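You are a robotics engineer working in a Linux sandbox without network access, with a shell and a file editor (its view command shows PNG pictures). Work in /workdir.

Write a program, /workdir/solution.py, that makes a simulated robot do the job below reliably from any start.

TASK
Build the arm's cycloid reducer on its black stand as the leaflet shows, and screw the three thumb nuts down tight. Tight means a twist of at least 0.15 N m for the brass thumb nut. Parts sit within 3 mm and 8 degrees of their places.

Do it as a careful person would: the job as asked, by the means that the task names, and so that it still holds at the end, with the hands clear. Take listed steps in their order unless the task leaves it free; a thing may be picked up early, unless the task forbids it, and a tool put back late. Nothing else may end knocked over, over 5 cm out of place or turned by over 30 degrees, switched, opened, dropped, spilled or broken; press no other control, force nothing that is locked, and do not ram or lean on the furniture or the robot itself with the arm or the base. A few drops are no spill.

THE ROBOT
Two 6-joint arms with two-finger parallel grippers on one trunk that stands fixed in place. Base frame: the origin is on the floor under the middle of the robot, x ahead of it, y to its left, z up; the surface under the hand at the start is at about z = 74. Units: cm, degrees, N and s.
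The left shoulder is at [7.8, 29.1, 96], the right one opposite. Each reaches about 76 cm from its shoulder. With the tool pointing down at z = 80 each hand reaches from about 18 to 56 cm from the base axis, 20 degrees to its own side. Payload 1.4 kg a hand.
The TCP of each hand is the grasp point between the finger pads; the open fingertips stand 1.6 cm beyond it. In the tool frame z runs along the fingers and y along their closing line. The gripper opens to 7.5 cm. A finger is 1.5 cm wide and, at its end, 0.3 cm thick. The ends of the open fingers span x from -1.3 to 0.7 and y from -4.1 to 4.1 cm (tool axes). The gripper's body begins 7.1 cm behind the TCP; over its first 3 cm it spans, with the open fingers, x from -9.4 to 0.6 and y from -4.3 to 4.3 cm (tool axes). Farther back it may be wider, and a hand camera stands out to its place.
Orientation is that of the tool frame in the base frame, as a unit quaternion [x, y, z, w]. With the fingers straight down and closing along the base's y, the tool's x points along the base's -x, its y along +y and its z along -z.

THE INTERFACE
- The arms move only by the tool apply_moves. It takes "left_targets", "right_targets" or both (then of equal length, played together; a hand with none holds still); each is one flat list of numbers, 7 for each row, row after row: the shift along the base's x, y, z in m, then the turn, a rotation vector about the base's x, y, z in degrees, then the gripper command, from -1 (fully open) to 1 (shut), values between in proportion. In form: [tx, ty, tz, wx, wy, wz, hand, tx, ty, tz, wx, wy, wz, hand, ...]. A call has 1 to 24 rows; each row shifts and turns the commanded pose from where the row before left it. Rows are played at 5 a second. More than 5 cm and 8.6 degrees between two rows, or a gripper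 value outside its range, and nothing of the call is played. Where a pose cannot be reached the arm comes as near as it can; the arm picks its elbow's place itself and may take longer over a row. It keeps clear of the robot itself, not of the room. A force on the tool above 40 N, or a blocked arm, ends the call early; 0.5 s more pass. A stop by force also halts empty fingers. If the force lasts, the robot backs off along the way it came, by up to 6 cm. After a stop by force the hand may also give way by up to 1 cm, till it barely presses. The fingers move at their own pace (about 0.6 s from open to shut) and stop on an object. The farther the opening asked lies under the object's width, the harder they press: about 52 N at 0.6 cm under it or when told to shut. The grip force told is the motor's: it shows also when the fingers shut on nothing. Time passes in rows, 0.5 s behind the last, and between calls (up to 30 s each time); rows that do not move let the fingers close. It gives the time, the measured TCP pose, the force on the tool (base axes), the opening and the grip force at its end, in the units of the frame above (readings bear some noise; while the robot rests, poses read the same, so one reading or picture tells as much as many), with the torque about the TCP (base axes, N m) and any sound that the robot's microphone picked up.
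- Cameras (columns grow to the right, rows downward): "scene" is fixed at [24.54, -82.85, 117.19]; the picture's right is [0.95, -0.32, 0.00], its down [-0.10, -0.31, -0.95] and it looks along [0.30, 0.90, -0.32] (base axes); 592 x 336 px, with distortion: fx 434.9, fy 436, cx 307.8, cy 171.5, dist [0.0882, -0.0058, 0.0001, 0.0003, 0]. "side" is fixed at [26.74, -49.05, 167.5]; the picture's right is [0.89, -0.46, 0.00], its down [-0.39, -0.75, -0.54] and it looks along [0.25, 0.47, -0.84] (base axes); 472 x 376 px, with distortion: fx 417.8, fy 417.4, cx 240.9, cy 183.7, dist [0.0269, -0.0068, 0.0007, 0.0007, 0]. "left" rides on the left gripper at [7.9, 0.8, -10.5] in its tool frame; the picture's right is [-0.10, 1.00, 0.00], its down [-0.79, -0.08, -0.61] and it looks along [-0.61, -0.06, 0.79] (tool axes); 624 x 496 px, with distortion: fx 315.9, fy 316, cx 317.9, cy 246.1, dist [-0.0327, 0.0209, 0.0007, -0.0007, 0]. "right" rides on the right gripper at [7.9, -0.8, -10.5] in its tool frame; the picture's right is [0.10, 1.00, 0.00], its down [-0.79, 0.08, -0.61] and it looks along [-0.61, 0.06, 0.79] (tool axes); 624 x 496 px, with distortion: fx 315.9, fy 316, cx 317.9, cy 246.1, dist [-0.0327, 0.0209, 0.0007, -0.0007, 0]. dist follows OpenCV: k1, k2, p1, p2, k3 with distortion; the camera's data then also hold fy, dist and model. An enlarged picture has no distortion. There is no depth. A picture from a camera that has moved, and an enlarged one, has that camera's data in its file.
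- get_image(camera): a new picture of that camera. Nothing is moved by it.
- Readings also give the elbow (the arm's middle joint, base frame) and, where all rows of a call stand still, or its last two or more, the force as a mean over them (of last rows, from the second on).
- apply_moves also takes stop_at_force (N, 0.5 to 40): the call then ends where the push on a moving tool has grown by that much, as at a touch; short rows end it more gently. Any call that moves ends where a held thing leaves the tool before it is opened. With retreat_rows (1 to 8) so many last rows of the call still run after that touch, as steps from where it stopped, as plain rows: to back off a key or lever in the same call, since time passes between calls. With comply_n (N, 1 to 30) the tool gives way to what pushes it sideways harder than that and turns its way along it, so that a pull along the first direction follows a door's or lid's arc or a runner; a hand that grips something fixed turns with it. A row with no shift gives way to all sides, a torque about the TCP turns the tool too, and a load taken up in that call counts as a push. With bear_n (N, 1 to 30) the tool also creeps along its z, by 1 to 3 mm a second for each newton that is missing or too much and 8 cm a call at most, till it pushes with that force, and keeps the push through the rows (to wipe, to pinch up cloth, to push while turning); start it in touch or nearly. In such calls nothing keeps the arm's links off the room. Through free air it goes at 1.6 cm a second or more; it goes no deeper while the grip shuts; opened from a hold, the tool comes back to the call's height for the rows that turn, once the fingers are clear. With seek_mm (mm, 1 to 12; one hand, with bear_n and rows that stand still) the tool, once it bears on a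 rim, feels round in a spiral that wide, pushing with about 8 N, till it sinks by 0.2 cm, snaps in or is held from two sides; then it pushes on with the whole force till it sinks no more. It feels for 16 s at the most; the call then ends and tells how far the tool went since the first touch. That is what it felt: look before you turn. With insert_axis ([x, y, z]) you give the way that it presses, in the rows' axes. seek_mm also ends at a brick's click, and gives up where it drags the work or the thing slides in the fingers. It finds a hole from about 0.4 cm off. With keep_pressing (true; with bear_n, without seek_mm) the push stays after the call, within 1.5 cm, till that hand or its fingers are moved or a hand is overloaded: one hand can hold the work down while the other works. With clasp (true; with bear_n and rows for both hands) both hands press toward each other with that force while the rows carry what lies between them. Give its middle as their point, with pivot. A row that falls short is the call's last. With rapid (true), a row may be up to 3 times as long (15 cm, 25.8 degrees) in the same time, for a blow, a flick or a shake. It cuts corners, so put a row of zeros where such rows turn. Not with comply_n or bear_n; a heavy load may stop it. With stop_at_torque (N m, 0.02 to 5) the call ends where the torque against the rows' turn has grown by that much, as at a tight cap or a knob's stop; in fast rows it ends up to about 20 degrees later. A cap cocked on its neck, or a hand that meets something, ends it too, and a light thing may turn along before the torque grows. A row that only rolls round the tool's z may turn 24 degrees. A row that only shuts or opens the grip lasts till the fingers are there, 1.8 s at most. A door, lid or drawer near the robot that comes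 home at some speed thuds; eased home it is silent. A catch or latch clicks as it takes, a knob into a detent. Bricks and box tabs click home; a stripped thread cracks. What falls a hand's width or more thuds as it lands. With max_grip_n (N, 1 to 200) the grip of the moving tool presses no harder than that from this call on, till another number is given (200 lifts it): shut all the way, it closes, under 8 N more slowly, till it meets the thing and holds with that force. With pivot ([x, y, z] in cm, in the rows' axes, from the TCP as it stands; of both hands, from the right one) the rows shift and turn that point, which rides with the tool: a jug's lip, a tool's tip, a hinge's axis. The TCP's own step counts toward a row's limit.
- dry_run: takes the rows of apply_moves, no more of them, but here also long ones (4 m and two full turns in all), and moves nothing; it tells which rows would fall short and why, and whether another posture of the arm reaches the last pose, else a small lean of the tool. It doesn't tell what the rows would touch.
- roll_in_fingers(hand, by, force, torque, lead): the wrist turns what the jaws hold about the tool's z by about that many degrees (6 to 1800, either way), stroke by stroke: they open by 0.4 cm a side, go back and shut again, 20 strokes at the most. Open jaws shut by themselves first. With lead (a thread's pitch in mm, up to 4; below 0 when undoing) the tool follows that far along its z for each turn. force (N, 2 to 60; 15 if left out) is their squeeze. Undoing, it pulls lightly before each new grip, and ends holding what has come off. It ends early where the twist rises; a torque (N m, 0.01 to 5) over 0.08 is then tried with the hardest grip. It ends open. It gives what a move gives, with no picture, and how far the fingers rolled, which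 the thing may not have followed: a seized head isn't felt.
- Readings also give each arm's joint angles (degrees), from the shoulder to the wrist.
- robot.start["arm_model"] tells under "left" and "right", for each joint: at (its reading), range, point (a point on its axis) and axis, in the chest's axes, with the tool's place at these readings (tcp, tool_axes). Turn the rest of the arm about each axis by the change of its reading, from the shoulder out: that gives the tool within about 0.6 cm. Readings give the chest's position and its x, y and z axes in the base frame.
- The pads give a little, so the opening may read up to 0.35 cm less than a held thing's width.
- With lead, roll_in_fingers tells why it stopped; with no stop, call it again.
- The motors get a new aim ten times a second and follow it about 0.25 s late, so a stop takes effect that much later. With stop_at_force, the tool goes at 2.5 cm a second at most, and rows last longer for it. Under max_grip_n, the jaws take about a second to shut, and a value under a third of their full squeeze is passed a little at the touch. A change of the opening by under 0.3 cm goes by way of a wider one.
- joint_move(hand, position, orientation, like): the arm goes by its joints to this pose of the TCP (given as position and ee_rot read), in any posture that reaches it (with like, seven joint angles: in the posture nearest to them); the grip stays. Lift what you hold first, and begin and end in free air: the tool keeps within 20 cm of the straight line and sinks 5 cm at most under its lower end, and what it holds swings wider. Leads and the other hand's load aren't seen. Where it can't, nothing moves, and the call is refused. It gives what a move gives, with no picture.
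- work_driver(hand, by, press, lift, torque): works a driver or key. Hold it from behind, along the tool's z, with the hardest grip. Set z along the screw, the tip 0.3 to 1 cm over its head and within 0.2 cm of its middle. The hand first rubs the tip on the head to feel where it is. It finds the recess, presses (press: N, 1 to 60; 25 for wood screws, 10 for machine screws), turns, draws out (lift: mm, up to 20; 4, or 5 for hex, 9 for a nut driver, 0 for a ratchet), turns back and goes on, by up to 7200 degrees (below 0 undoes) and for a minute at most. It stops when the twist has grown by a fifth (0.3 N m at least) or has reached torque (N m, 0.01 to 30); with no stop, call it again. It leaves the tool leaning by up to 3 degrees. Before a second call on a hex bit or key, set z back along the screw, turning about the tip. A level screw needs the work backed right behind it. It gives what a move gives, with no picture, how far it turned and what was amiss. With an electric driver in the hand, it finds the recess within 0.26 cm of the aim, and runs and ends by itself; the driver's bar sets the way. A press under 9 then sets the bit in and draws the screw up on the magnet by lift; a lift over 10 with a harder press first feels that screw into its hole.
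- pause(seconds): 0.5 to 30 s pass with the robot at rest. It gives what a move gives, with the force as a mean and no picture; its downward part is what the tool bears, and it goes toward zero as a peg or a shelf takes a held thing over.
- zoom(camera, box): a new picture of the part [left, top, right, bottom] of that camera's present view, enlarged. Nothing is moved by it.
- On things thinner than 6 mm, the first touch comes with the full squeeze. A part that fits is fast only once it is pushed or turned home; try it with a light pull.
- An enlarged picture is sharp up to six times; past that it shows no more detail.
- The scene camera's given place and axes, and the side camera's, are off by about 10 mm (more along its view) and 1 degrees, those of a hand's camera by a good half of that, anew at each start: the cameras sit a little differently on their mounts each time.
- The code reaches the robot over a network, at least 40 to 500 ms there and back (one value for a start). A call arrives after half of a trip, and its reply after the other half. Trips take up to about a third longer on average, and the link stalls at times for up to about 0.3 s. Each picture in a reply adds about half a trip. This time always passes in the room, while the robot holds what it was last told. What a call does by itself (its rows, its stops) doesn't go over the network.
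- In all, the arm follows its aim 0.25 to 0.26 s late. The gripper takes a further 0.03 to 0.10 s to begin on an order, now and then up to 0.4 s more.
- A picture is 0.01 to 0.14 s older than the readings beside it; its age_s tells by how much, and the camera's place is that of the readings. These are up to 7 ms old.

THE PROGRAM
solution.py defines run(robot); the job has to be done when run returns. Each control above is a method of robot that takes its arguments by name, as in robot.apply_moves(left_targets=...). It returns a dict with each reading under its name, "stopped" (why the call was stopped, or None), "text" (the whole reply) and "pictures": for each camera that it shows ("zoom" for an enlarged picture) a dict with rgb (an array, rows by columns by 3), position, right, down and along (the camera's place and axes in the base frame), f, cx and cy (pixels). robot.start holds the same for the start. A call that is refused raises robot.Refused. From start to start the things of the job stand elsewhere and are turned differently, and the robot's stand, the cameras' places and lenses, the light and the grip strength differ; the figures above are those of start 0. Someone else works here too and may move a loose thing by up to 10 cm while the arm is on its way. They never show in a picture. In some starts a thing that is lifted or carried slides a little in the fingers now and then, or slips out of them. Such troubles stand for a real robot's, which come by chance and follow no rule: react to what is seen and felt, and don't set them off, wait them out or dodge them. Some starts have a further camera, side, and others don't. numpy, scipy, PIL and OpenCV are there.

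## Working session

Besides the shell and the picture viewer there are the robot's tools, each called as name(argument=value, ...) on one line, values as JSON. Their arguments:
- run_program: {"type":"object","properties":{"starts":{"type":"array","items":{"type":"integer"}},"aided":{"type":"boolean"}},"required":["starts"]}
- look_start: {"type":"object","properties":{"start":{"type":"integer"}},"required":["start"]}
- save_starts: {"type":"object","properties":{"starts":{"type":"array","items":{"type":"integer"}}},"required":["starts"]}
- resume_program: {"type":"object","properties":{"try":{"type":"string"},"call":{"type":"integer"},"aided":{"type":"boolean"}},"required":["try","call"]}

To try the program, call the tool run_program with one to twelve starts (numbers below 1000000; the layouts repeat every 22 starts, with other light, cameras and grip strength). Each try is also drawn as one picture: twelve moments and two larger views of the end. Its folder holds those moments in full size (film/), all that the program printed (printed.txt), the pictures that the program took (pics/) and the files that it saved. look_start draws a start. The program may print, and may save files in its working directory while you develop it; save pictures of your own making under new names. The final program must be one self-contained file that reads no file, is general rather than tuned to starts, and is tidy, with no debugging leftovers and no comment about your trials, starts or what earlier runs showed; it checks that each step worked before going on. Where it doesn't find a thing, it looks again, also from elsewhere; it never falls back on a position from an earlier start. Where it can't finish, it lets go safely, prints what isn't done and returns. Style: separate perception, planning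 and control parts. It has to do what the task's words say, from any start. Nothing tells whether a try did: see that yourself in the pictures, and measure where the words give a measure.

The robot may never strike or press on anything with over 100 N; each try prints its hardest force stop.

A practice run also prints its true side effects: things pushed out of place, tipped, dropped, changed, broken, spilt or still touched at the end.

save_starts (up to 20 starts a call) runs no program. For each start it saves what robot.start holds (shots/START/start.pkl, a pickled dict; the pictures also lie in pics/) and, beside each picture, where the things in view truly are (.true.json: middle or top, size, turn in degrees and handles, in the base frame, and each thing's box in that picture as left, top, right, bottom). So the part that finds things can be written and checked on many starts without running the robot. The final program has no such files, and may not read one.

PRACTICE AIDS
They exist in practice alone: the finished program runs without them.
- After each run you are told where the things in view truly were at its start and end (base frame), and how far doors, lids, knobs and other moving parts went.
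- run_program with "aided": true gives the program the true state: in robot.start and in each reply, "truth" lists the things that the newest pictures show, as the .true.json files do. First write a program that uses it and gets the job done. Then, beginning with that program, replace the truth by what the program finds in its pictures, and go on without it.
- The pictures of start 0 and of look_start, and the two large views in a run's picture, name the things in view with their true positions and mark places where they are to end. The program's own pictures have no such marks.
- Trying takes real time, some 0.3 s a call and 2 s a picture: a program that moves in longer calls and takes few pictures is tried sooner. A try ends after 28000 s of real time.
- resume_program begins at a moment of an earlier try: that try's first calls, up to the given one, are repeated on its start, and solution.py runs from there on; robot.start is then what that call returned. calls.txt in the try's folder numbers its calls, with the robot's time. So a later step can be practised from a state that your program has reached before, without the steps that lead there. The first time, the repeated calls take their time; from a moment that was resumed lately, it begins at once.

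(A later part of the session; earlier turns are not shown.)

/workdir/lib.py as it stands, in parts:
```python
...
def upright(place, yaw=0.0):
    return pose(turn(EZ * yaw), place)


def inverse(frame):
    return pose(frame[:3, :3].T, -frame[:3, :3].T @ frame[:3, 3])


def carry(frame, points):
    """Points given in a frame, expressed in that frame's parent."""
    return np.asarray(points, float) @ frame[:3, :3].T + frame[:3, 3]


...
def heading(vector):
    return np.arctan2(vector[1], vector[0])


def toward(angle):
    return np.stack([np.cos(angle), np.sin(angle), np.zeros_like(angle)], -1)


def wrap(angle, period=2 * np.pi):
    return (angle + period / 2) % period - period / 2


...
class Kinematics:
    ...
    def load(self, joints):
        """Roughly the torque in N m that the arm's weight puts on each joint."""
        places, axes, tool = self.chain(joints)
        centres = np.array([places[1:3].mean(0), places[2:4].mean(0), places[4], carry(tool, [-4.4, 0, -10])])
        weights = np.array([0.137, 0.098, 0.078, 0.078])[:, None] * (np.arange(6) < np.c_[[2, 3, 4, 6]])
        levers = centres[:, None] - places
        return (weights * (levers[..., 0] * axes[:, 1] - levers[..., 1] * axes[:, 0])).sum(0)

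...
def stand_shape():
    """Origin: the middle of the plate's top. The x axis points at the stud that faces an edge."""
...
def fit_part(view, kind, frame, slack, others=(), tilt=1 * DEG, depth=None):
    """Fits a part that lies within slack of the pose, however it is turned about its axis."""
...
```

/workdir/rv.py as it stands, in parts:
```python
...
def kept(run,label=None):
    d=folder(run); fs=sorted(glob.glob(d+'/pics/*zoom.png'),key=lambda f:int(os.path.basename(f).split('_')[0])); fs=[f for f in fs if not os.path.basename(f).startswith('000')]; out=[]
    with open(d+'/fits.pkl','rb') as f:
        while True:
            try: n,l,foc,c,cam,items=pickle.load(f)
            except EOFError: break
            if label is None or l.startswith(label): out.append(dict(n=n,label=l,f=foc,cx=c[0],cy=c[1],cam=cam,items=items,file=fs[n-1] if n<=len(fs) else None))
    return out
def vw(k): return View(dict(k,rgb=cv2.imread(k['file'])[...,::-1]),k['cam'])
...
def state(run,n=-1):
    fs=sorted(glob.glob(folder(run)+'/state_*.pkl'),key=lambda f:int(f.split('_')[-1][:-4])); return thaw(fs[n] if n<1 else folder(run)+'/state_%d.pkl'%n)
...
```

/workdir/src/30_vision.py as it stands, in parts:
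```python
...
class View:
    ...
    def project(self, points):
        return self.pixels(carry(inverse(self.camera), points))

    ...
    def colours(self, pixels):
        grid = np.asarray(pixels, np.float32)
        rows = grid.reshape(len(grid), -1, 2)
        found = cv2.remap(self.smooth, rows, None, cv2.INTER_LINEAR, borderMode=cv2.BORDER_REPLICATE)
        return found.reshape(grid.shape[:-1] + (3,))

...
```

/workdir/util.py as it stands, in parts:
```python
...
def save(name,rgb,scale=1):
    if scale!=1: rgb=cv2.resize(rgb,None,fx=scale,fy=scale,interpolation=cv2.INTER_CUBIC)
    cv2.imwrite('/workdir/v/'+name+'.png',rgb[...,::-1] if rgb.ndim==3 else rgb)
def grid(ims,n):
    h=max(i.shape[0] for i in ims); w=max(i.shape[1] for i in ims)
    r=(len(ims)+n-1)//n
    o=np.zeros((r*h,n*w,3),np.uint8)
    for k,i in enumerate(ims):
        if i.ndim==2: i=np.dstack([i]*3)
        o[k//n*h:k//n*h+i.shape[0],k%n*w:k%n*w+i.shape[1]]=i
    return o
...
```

View /workdir/v/a.png

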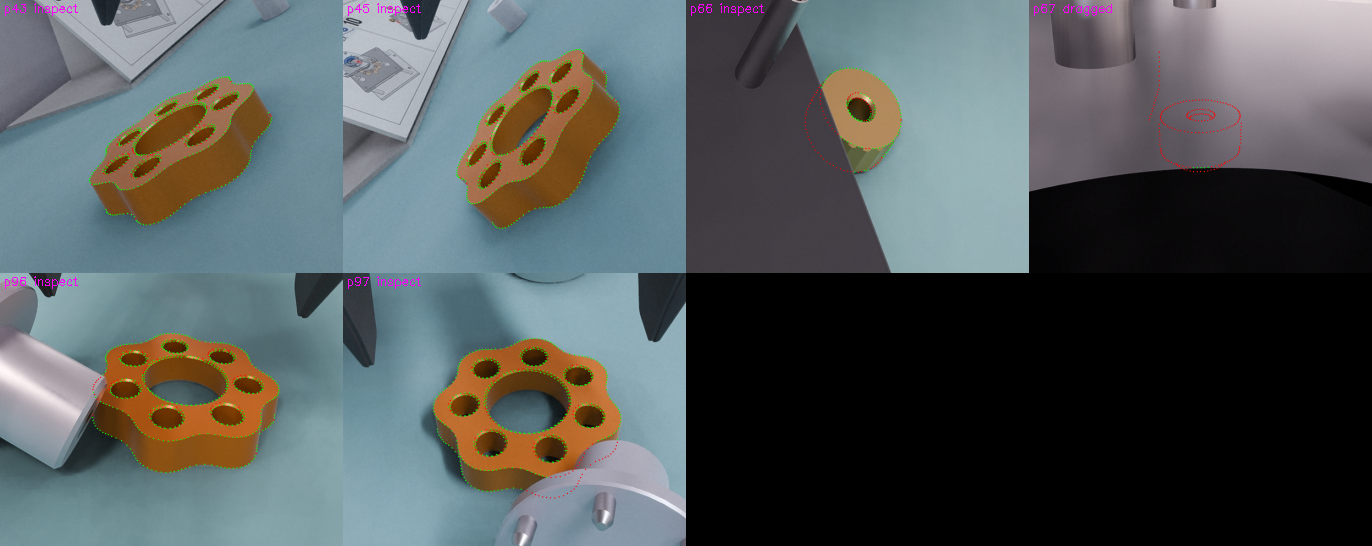

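```bash
cd /workdir; ls runs/035_start68 | grep -v state_; for s in 116 63 52 75 102 138 85 48 56 60 67 68; do echo "== $s: $(grep ' shaft ' runs/035_start$s/notes.txt | cut -d' ' -f5-7) $(grep 'gear eccentric' runs/035_start$s/notes.txt | cut -d' ' -f7-14)"; done; python - <<'EOF'
import json,glob
f=sorted(glob.glob('/workdir/shots/0/**/*.true.json',recursive=True)); print(f[:2])
d=json.load(open(f[0])); print(json.dumps(d)[:1500])
EOF
```

```text
calls.txt
film
film.png
fits.pkl
lib_used.txt
log.pkl
notes.txt
pics
printed.txt
solution.py
== 116: [[-88.836 [0.745 0.689]] 0.836 (-0.05 -0.193 0.053) cam -88.885 yaw -88.515
== 63: [[-89.695 [0.715 0.807]] 0.665 (-0.017 -0.143 0.06) cam -89.643 yaw -89.357
== 52: [[-90.923 [0.660 0.715]] 0.904 (-0.054 -0.24 0.036) cam -91.504 yaw -91.074
== 75: [[-88.953 [0.755 0.712]] 0.817 (-0.065 -0.226 0.041) cam -89.215 yaw -89.370
== 102: [[-90.065 [0.793 0.843]] 0.855 (-0.048 -0.17 0.018) cam -89.518 yaw -89.800
== 138: [[-88.289 [0.796 0.676]] 0.823 (-0.056 -0.195 0.059) cam -90.051 yaw -88.506
== 85: [[-89.297 [0.759 0.770]] 0.715 (-0.03 -0.166 0.061) cam -89.260 yaw -89.246
== 48: [[-88.801 [0.759 0.630]] 0.751 (-0.053 -0.186 0.045) cam -90.494 yaw -89.044
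== 56: [[-90.641 [0.741 0.687]] 0.881 (-0.027 -0.182 0.043) cam -88.641 yaw -87.044
== 60: [[-89.519 [0.741 0.665]] 0.785 (-0.002 -0.15 0.039) cam -91.061 yaw -89.909
== 67: [[-90.248 [0.757 0.823]] 0.785 (-0.065 -0.229 0.044) cam -90.134 yaw -90.026
== 68: [[-90.102 [0.724 0.709]] 0.759 (-0.053 -0.187 0.061) cam -90.272 yaw -93.652
['/workdir/shots/0/pics/000_left.true.json', '/workdir/shots/0/pics/000_right.true.json']
{"time_s": 0.0, "things": [{"name": "eccentric cam", "centre": [41.4, 19.0, 74.5], "size": [1.7, 1.7, 1.0], "yaw": 7.0, "tilt": 0, "foot_top_z": [74.0, 75.0], "box": [330, 179, 344, 194]}, {"name": "small red bearing", "centre": [26.5, -0.8, 74.5], "size": [2.6, 2.6, 1.0], "yaw": 127.0, "tilt": 0, "foot_top_z": [74.0, 75.0], "box": [117, 65, 147, 95]}, {"name": "lobed disc", "centre": [55.3, 38.6, 74.5], "size": [5.7, 5.8, 1.0], "yaw": -25.0, "tilt": 0, "foot_top_z": [74.0, 75.0], "box": [450, 235, 490, 265]}, {"name": "bronze roller", "centre": [33.9, 9.0, 74.9], "size": [1.2, 1.2, 1.8], "yaw": 54.0, "tilt": 0, "foot_top_z": [74.0, 75.8], "box": [239, 133, 252, 149]}, {"name": "bronze roller", "centre": [49.7, -18.8, 74.9], "size": [1.2, 1.2, 1.8], "yaw": -14.0, "tilt": 0, "foot_top_z": [74.0, 75.8], "box": [85, 258, 100, 271]}, {"name": "bronze roller", "centre": [49.5, -5.4, 74.9], "size": [1.2, 1.2, 1.8], "yaw": -179.0, "tilt": 0, "foot_top_z": [74.0, 75.8], "box": [172, 249, 181, 261]}, {"name": "bronze roller", "centre": [32.0, -17.4, 74.9], "size": [1.2, 1.2, 1.8], "yaw": -54.0, "tilt": 0, "foot_top_z": [74.0, 75.8], "box": [3, 145, 26, 161]}, {"name": "bronze roller", "centre": [53.7, -6.0, 74.9], "size": [1.2, 1.2, 1.8], "yaw": -45.0, "tilt": 0, "foot_top_z": [74.0, 75.8]}, {"name": "bronze roller", "centre": [40.2, -20.6, 75.9], "size": [1.2, 1.2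, 1.8], "yaw": -166.0, "tilt": 0, "foot_top_z": [75.0, 76.8], "box": [24, 211, 43, 226]}, {"name": "bronze roller", "centr
```

```bash
cd /workdir; awk '/plan eccentric/{f=1} /fitted small red/{print; exit} f' runs/035_start68/notes.txt | grep -vE 'glide|wiggle|sight' | cut -c1-190; grep 'gear ' runs/035_start68/notes.txt | cut -c1-150
```

```text
c84 p38 t202 plan eccentric cam [[left 1.945 False] [right 16.584 False] [None 70 False]] [[left 0.001] [right 0.946]]
c86 p39 t216 inspect eccentric cam 0.667 0 (23.314 39.053 74.038) (0.222 -1.409)
c86 p39 t216 pick eccentric cam left moved (-0.016 0.099 0) 3.438 joints (23.681 11.102 61.995 17.778 -8.725 71.576) 61.821 
c90 p39 t223 gripped 1.580 (-0.056 0.38 1.881)
c92 p40 t225 load eccentric cam 0.799 0 (-0.019 -0.004 -0.013) (1.904 0.532 0.662)
c92 p40 t225 best turn 0.083
c94 p41 t231 line eccentric cam gap 1.907 miss (0.547 -0.239) twist (-0.075 0.135 -0.211)
c96 p42 t233 line eccentric cam gap 0.653 miss (0.26 -0.039) twist (-0.125 -0.415 0.066)
c98 p43 t236 line eccentric cam gap 0.877 miss (0.138 -0.033) twist (-0.118 -0.084 0.12)
c100 p44 t238 line eccentric cam gap 0.635 miss (0.112 0.028) twist (0.054 -0.104 0.099)
c101 p44 t240 sank (-0.249 -0 -0.168)
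c102 p44 t244   jiggle 1.500 0.130 went (0.066 0.024 -0.57) F (4.2 -1.5 0.2)
c103 p45 t244 sunk 0.732 (-0.151 0.115) F (4.2 -1.5 0.2)
c104 p45 t246   press 3 miss (-0.051 0.064 0.905) F (6.6 -3.2 7.3) lag (-0.036 0.864 1.863 -2.064 -0.394 0.289)
c105 p45 t250   jiggle 2 0.150 went (0.036 0.035 0.052) F (-0.2 -0.6 3.7)
c106 p45 t254   jiggle 3 0.280 went (0.038 -0.089 -0.891) F (4 -2.7 0.8)
c106 p45 t254 lowered 0.062 0.000
c109 p46 t257 fitted eccentric cam 0.801 0 (-0.007 -0.035 -0.015) (0.038 -0.04 -0.074) (-0.282 0.474)
c109 p46 t257 gear eccentric cam 0.759 (-0.053 -0.187 0.061) cam -90.272 yaw -93.652 mesh 22.023
c109 p46 t257 checkpoint
c109 p46 t257 plan small red bearing [[left 1.555 False] [None 70 False] [right inf False]] [[left 0.000] [right 0.948]]
c111 p47 t264 inspect small red bearing 0.649 0 (66.855 25.86 73.917) (0.028 -0.618)
c111 p47 t264 pick small red bearing left moved (0.2 0.144 0) 0.003 joints (-2.665 69.981 -41.067 31.754 -1.342 3.558) -42.457 
c115 p47 t272 gripped 2.450 (0.451 0.054 2.117)
c117 p48 t274 load small red bearing 0.671 0 (0.051 0.016 -0.031) (0.034 -0.078 -0.02)
c117 p48 t274 best turn 0.001
c119 p49 t278 line small red bearing gap 1.479 miss (0.571 -0.31) twist (-0.462 -0.472 0.001)
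c121 p50 t280 line small red bearing gap 0.387 miss (0.143 0.002) twist (-0.08 -0.42 0.001)
c123 p51 t283 line small red bearing gap 0.507 miss (0.101 -0.06) twist (-0.316 -0.378 0.001)
c125 p52 t286 line small red bearing gap 0.569 miss (0.025 -0.006) twist (-0.167 -0.194 -0)
c126 p52 t288 sank (-0.049 0.023 -0.077)
c127 p52 t292   jiggle 1.500 0.130 went (0.046 -0.011 -0.331) F (1 -2 0.8)
c128 p53 t292 sunk 0.380 (-0.033 -0.026) F (1 -2 0.8)
c129 p53 t294   press 3 miss (-0.021 -0.008 -0.014) F (4.6 -2.4 0.5) lag (0.198 0.227 1.03 0.551 0.073 0.333)
c129 p53 t294 lowered -0.012 0.000
c132 p54 t297 fitted small red bearing 0.655 0 (0.003 -0.016 -0.053) (0.065 -0.032 -0.051) (-0.162 -0.031)
c109 p46 t257 gear eccentric cam 0.759 (-0.053 -0.187 0.061) cam -90.272 yaw -93.652 mesh 22.023
c156 p62 t344 gear lobed disc 0.715 (-0.052 -0.146 -0.009) cam -93.652 yaw -165.132 mesh 1.490
c174 p68 t376 gear lobed disc 0.614 (-0.06 -0.142 0.009) cam -93.652 yaw -165.147 mesh 1.474
c195 p75 t415 gear lobed disc 0.631 (-0.059 -0.143 0.005) cam -93.652 yaw -165.127 mesh 1.494
c217 p83 t451 gear lobed disc 0.665 (-0.084 -0.138 0.017) cam -93.652 yaw -165.129 mesh 1.492
c254 p96 t524 gear lobed disc 0.876 (-0.066 -0.135 -0.007) cam -93.652 yaw -165.356 mesh 1.265
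c280 p105 t563 gear lobed disc 0.676 (-0.058 -0.145 0.009) cam -93.652 yaw -165.277 mesh 1.344
c300 p112 t595 gear lobed disc 0.876 (-0.042 -0.162 0.002) cam -93.652 yaw -165.018 mesh 1.603
c336 p123 t664 gear lobed disc 0.588 (-0.012 -0.188 -0.027) cam -93.652 yaw -164.758 mesh 1.863
c358 p130 t706 gear lobed disc 0.936 (-0.044 -0.162 -0.002) cam -93.652 yaw -164.862 mesh 1.759
```

```bash
cd /workdir; cat rv.py; cat > t80.py <<'EOF'
from rv import *
ims=[]
for run in sys.argv[1:]:
    ks=[k for k in kept(run) if k['label']=='fitted' and k['items'][1][0] in (CAM.name,SMALL_BEARING.name,DISC.name,ROLLER.name)]
    for k in [ks[0],ks[1],ks[2],ks[3],ks[6],ks[-1]]:
        v=k['view']; st=k['items'][0][1]
        g=np.stack(np.meshgrid(np.linspace(-1,1,220),np.linspace(1,-1,220)),-1); P=carry(st,np.dstack([g,np.ones(g.shape[:2])]))
        im=v.colours(v.project(P)).astype(np.uint8).copy(); cv2.putText(im,str(k['n']),(2,12),0,.4,(255,0,255)); ims.append(im)
save('a',grid(ims,6))
EOF
python t80.py 035_start68 035_start102 035_start63 035_start85 2>&1 | tail -3
```

```text
"""review of a run's kept views"""
from tune import *
from devrun import thaw
import sys
KN={k.name:k for k in KINDS}
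def folder(run): return sorted(glob.glob(f'/workdir/runs/{run}') or glob.glob(f'/workdir/runs/{run}_*') or glob.glob(f'/workdir/runs/{run}*'))[0]
def kept(run,label=None):
    d=folder(run); fs=sorted(glob.glob(d+'/pics/*zoom.png'),key=lambda f:int(os.path.basename(f).split('_')[0])); fs=[f for f in fs if not os.path.basename(f).startswith('000')]; out=[]
    with open(d+'/fits.pkl','rb') as f:
        while True:
            try: n,l,foc,c,cam,items=pickle.load(f)
            except EOFError: break
            if label is None or l.startswith(label): out.append(dict(n=n,label=l,f=foc,cx=c[0],cy=c[1],cam=cam,items=items,file=fs[n-1] if n<=len(fs) else None))
    return out
def vw(k): return View(dict(k,rgb=cv2.imread(k['file'])[...,::-1]),k['cam'])
def shape_of(n):
    if n in KN: return KN[n].shape
    if n.startswith('fingers'): return finger_shape(float(n[7:]))
    return {'stand':stand_shape(),'shaft':shaft_shape()}.get(n)
def show(k,size=1.0,marks=True):
    v=vw(k); im=draw(v,[(shape_of(n),f) for n,f in k['items'] if shape_of(n) and marks])[::-1,::-1]
    im=cv2.resize(im,None,fx=size,fy=size,interpolation=cv2.INTER_AREA); cv2.putText(im,'p%d %s'%(k['n'],k['label']),(3,12),0,.4,(255,0,255),1); return im
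def state(run,n=-1):
    fs=sorted(glob.glob(folder(run)+'/state_*.pkl'),key=lambda f:int(f.split('_')[-1][:-4])); return thaw(fs[n] if n<1 else folder(run)+'/state_%d.pkl'%n)
if __name__=='__main__':
    run,what=sys.argv[1:3]; size=float(sys.argv[3]) if len(sys.argv)>3 else .5
    ks=list({k['n']:k for k in kept(run) if str(k['n']) in what.split(',')}.values()) if what[0].isdigit() else kept(run,what)
    save('a',grid([show(k,size,len(sys.argv)<5) for k in ks],min(len(ks),int(2.6/size))))
    v=k['view']; st=k['items'][0][1]
      ~^^^^^^^^
KeyError: 'view'
```

```bash
cd /workdir; sed -i "s/k\['view'\]/vw(k)/" t80.py; python t80.py 035_start68 035_start102 035_start63 035_start85 2>&1 | tail -3
```

```text
(no output)
```

View /workdir/v/a.png

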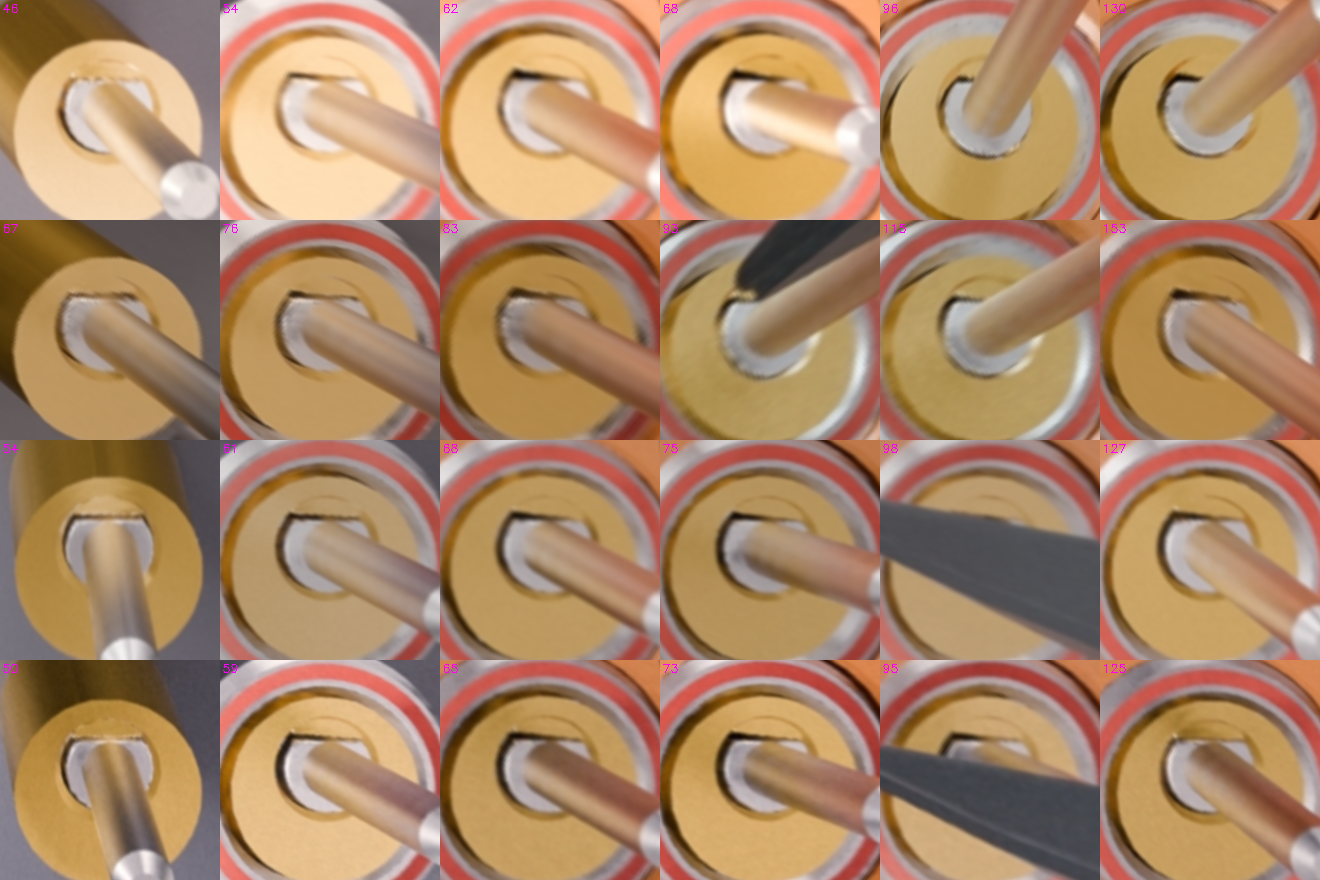

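```bash
cd /workdir; sed -n 1,200p src/20_body.py | sed -n '/^class Shape/,$p' | head -100; grep -n "class Shape" src/*.py; cat > t81.py <<'EOF'
from rv import *
truth={116:0,63:-7,52:-5,75:-3,102:-9,138:0,85:0,48:-1,56:0,60:-2,67:-2,68:-10}
for s,t in truth.items():
    run='035_start%d'%s
    ks=[k for k in kept(run) if k['label']=='fitted' and k['items'][1][0] in (CAM.name,SMALL_BEARING.name,DISC.name,ROLLER.name)]
    job=state(run); y0=np.round(heading(job.scene.eccentric)/(np.pi/2))*np.pi/2; out=[]
    for k in ks:
        v=vw(k); st=k['items'][0][1]
        fit=fit_part(v,CAM,st@upright(ECCENTRICITY*toward(y0),y0),0.15,[(stand_shape(),st)],0,0)
        out.append('%5.1f/%2d'%(wrap(heading((inverse(st)@fit.frame)[:,0])-y0)/DEG,100*fit.support))
    print('%3d %3d'%(s,t),' '.join(out))
EOF
python t81.py
```

```text
class Shape:
    """What a thing looks like (edges) and what room it takes (upright tubes, convex blocks)."""

    def __init__(self, step=0.1):
        self.step = step
        self.points, self.tangents, self.bright = np.zeros((3, 0, 3))
        self.walls = np.zeros((0, 4))
        self.tubes = np.zeros((0, 6))
        self.blocks = []

    def curve(self, points, tangents, bright=0.0):
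        """Edge samples; bright points to the brighter side where that is known."""
        self.points = np.vstack([self.points, points])
        self.tangents = np.vstack([self.tangents, np.broadcast_to(tangents, points.shape)])
        self.bright = np.vstack([self.bright, np.broadcast_to(bright, points.shape)])
        return self

    def ring(self, radius, height, at=(0, 0), outside=0, count=None):
        """A level circular edge; outside is 1 if it is brighter outside, -1 if inside."""
        count = count or max(12, int(2 * np.pi * radius / self.step))
        outward = toward((np.arange(count) + 0.5) * 2 * np.pi / count)
        return self.curve([at[0], at[1], height] + radius * outward, np.cross(EZ, outward), outside * outward)

    def line(self, start, end, bright=0.0, count=None):
        start, end = np.asarray(start, float), np.asarray(end, float)
        count = count or max(2, int(length(end - start) / self.step))
        shares = (np.arange(count)[:, None] + 0.5) / count
        return self.curve(start + shares * (end - start), unit(end - start), bright)

    def tube(self, inner, outer, low, high, at=(0, 0)):
        self.tubes = np.vstack([self.tubes, [at[0], at[1], inner, outer, low, high]])
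        return self

    def wall(self, radius, low, high, at=(0, 0), count=None):
        """The two straight outlines of an upright cylinder."""
        count = count or max(2, int((high - low) / self.step))
        heights = low + (np.arange(count) + 0.5) / count * (high - low)
        self.walls = np.vstack([self.walls] + [[at[0], at[1], z, side * radius] for z in heights for side in (1, -1)])
        return self

    def block(self, corners):
        self.blocks.append(np.unique(ConvexHull(corners).equations.round(6), axis=0))
        return self

    def add(self, other, frame=np.eye(4), edges=True):
        """Takes in another shape that stands upright at the given pose."""
        def moved(rows):
            return np.c_[rows[:, :2] @ frame[:2, :2].T + frame[:2, 3], rows[:, 2:]]

        if edges:
            self.curve(carry(frame, other.points), other.tangents @ frame[:3, :3].T, other.bright @ frame[:3, :3].T)
            self.walls = np.vstack([self.walls, moved(other.walls) + [0, 0, frame[2, 3], 0]])
        self.tubes = np.vstack([self.tubes, moved(other.tubes) + [0, 0, 0, 0, frame[2, 3], frame[2, 3]]])
        self.blocks += [planes @ inverse(frame) for planes in other.blocks]
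        return self

    def edges(self, eye):
        """Points, tangents and bright sides of all edges for an eye given in the thing's frame."""
        if not len(self.walls):
            return self.points, self.tangents, self.bright
        centres, radii = self.walls[:, :3], self.walls[:, 3]
        sight = eye[:2] - centres[:, :2]
        spread = np.sign(radii) * np.arccos(np.minimum(np.abs(radii) / length(sight), 1))
        outline = centres + np.abs(radii)[:, None] * toward(heading(sight.T) + spread)
        return (np.vstack([self.points, outline]), np.vstack([self.tangents, np.tile(EZ, (len(radii), 1))]),
                np.vstack([self.bright, np.zeros_like(outline)]))

    def hides(self, points, eye, margin):
        """Which of the points this thing, grown by the margin, hides from the eye."""
        rays = eye - points
        rays[np.abs(rays) < 1e-9] = 1e-9
        hidden = np.zeros(len(points), bool)
        if len(self.tubes):
            x, y, inner, outer, low, high = self.tubes.T[:, :, None]
            ends = np.stack([low - margin - points[:, 2], high + margin - points[:, 2]]) / rays[:, 2]
            enter, leave = np.maximum(ends.min(0), 0), np.minimum(ends.max(0), 1)
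            dx, dy = points[:, 0] - x, points[:, 1] - y
            nearest = np.clip(-(dx * rays[:, 0] + dy * rays[:, 1]) / (rays[:, :2] ** 2).sum(1), enter, leave)
            radii = [np.hypot(dx + at * rays[:, 0], dy + at * rays[:, 1]) for at in (nearest, enter, leave)]
            hidden = ((enter < leave) & (radii[0] < outer + margin)
                      & (np.maximum(radii[1], radii[2]) > inner - margin)).any(0)
        for planes in self.blocks:
            rate = rays @ planes[:, :3].T + 1e-12
            crossing = -(points @ planes[:, :3].T + planes[:, 3] - margin) / rate
            enter = np.where(rate < 0, crossing, 0).max(1).clip(0)
            hidden |= enter < np.where(rate > 0, crossing, 1).min(1)
        return hidden


def box_corners(low, high):
    return np.array(list(itertools.product(*zip(low, high))), float)


src/20_body.py:5:class Shape:
116   0   1.6/83   2.0/51  -0.9/60 -47.4/37  -0.5/63  -1.7/62  -2.0/57  -2.0/52  -0.9/61  -1.9/57  -0.8/64
 63  -7   0.6/66  -3.9/53 -10.0/53 -10.2/55  -8.4/53  -9.5/52  -7.3/39  -6.9/58  -7.8/54  -8.4/52  -8.4/54
 52  -5   0.0/ 2  -1.1/90  -6.5/58  -6.3/63  -5.7/60  -6.3/41  -5.9/50  -6.0/61  -6.2/64  -6.0/61  -5.9/63  -5.7/65
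 75  -3   0.5/81  -2.5/57  -3.4/59  -5.0/50  -4.5/60  -4.2/60  -3.2/53  -4.7/60  -3.8/59  -4.5/52  -3.8/60
102  -9   0.3/85  -7.5/49  -9.1/51 -11.4/53 -10.8/56 -10.6/56 -11.2/57 -10.9/58  -9.3/52  -9.5/50 -10.2/51
138   0   1.4/81  -1.0/54  -1.6/55  -1.6/45  -1.4/62  -0.2/59  -1.2/59  -2.2/50  -0.7/61  -1.5/60  -0.6/59
 85   0   0.7/71  -5.1/59  -7.1/61  -6.5/62  -6.8/63  -8.1/63  -5.8/46  -5.2/64  -6.2/63 -10.1/51  -1.2/58
 48  -1   0.9/75  -0.1/56  -4.4/53  -2.2/61  -2.6/56  -2.0/59  -2.8/55  -2.6/59  -2.1/59  46.8/24  -2.2/58
 56   0   2.9/88   0.1/61  -3.0/60  -2.4/55  -1.5/59  -1.2/61  -2.0/60  -1.7/63  -1.1/62  -2.0/60  -1.2/59
 60  -2   0.0/78  -1.7/58  -4.3/59  -4.7/55  -3.7/58  -3.3/59  -4.1/55  -4.1/57  -4.5/58  36.4/30  -2.6/59
 67  -2  -0.1/78  -4.4/57  -5.1/57  -3.8/58  -7.1/38  -4.2/47  -4.9/58  -5.5/58  -4.7/58  -5.0/55  -4.1/62
 68 -10  -3.5/75  -5.3/48 -13.4/55 -11.4/56 -12.2/55 -10.4/51 -11.1/56 -12.5/49 -10.7/55 -10.3/54 -11.0/58
```

```bash
cd /workdir; for s in 116 63 52 75 102 138 85 48 56 60 67 68; do echo "== $s $(awk '/fitted eccentric/{f=1} /fitted lobed/{exit} f' runs/035_start$s/notes.txt | grep -E 'jiggle|sunk|fitted small|pick' | sed -E 's/^c[0-9]+ p[0-9]+ t[0-9]+ +//; s/ F \(.*//; s/fitted small.*/|/; s/pick.*(left|right).*/\1/; s/ went.*//; s/(\.[0-9][0-9])[0-9]/\1/g' | tr '\n' ' ')"; done
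```

```text
== 116 right sunk 0.58 (-0.03 0) | right jiggle 1.50 0.13 sunk 0.81 (0.01 -0.10) 
== 63 left sunk 0.40 (-0.00 0.02) | left sunk 0.32 (-0.00 0.03) 
== 52 right sunk 0.51 (-0.17 -0.02) right jiggle 1.50 0.13 sunk 0.88 (-0.05 0.00) | right left right jiggle 1.50 0.13 sunk 0.86 (-0.04 -0.02) 
== 75 right sunk 0.47 (-0.04 0.00) | left right sunk 0.63 (0.02 -0.01) 
== 102 left jiggle 1.50 0.13 sunk 1.00 (-0.05 -0.01) | left sunk 0.45 (-0.00 0.04) 
== 138 right sunk 0.48 (-0.03 0.01) | right jiggle 1.50 0.13 sunk 0.51 (-0.03 -0.03) 
== 85 left jiggle 1.50 0.13 sunk 0.76 (-0.04 -0.02) | left sunk 0.68 (-0.04 0.00) 
== 48 left sunk 0.53 (-0.00 0.01) | left sunk 0.41 (-0.02 0.05) 
== 56 left sunk 0.64 (-0.02 0.01) | left left sunk 0.70 (-0.03 0.00) 
== 60 left sunk 0.39 (-0.02 -0.00) | left sunk 0.49 (-0.02 0.01) 
== 67 right sunk 0.54 (-0.03 -0.00) | right sunk 0.51 (-0.02 0.00) 
== 68 left jiggle 1.50 0.13 sunk 0.38 (-0.03 -0.02) | left jiggle 1.50 0.13 jiggle 1.50 0.28 jiggle 1.50 0.40 sunk 0.70 (-0.00 0.04) 
```

```bash
cd /workdir; grep -h 'gear eccentric' runs/0{29,31,35}_*/notes.txt runs/020_*/notes.txt runs/017_*/notes.txt | sed -E 's/.* cam (-?[0-9.]+) yaw.*/\1/' | sort -n | tr '\n' ' '; echo; cat src/10_geom.py | sed -n 1,75p; grep checkpoint runs/035_start68/notes.txt | cut -d' ' -f1 | tr '\n' ' '
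```

```text
-92.593 -91.844 -91.758 -91.686 -91.565 -91.504 -91.108 -91.061 -90.697 -90.509 -90.494 -90.292 -90.272 -90.245 -90.162 -90.134 -90.062 -90.051 -90.031 -89.956 -89.946 -89.853 -89.811 -89.794 -89.747 -89.681 -89.676 -89.667 -89.643 -89.636 -89.578 -89.521 -89.518 -89.339 -89.260 -89.215 -89.175 -88.885 -88.870 -88.798 -88.791 -88.788 -88.763 -88.763 -88.641 -88.414 -87.859 -87.291 
# ======================================================================================
# Geometry
# ======================================================================================

DEG = np.pi / 180
EX, EY, EZ = np.eye(3)
HANDS = ("left", "right")


def turn(vector):
    """Rotation matrix of a rotation vector."""
    return cv2.Rodrigues(np.asarray(vector, float))[0]


def turn_vector(matrix):
    return Rotation.from_matrix(matrix[:3, :3]).as_rotvec()


def pose(rotation=None, place=(0, 0, 0)):
    result = np.eye(4)
    if rotation is not None:
        result[:3, :3] = rotation
    result[:3, 3] = place
    return result


def upright(place, yaw=0.0):
    return pose(turn(EZ * yaw), place)


def inverse(frame):
    return pose(frame[:3, :3].T, -frame[:3, :3].T @ frame[:3, 3])


def carry(frame, points):
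    """Points given in a frame, expressed in that frame's parent."""
    return np.asarray(points, float) @ frame[:3, :3].T + frame[:3, 3]


def shifted(frame, shift):
    return pose(frame[:3, :3], frame[:3, 3] + shift)


def nudged(frame, step):
    """The frame after a shift (step[:3]) and a turn (step[3:]) in its own axes."""
    return frame @ pose(turn(step[3:]), step[:3])


def difference(frame, other):
    """The step that nudges the frame onto the other."""
    relative = inverse(frame) @ other
    return np.r_[relative[:3, 3], turn_vector(relative)]


def between(first, last, share):
    return nudged(first, difference(first, last) * share)


def length(vectors):
    return np.linalg.norm(vectors, axis=-1)


def unit(vectors):
    return vectors / np.maximum(length(vectors), 1e-9)[..., None]


def heading(vector):
    return np.arctan2(vector[1], vector[0])


def toward(angle):
    return np.stack([np.cos(angle), np.sin(angle), np.zeros_like(angle)], -1)


def wrap(angle, period=2 * np.pi):
c84 c109 c132 c156 c174 c195 c217 c254 c280 c300 c336 c358 c384 c410 c439 c464 c481 c490 c529 c552 c673 c691 c799 c820 c927 
```

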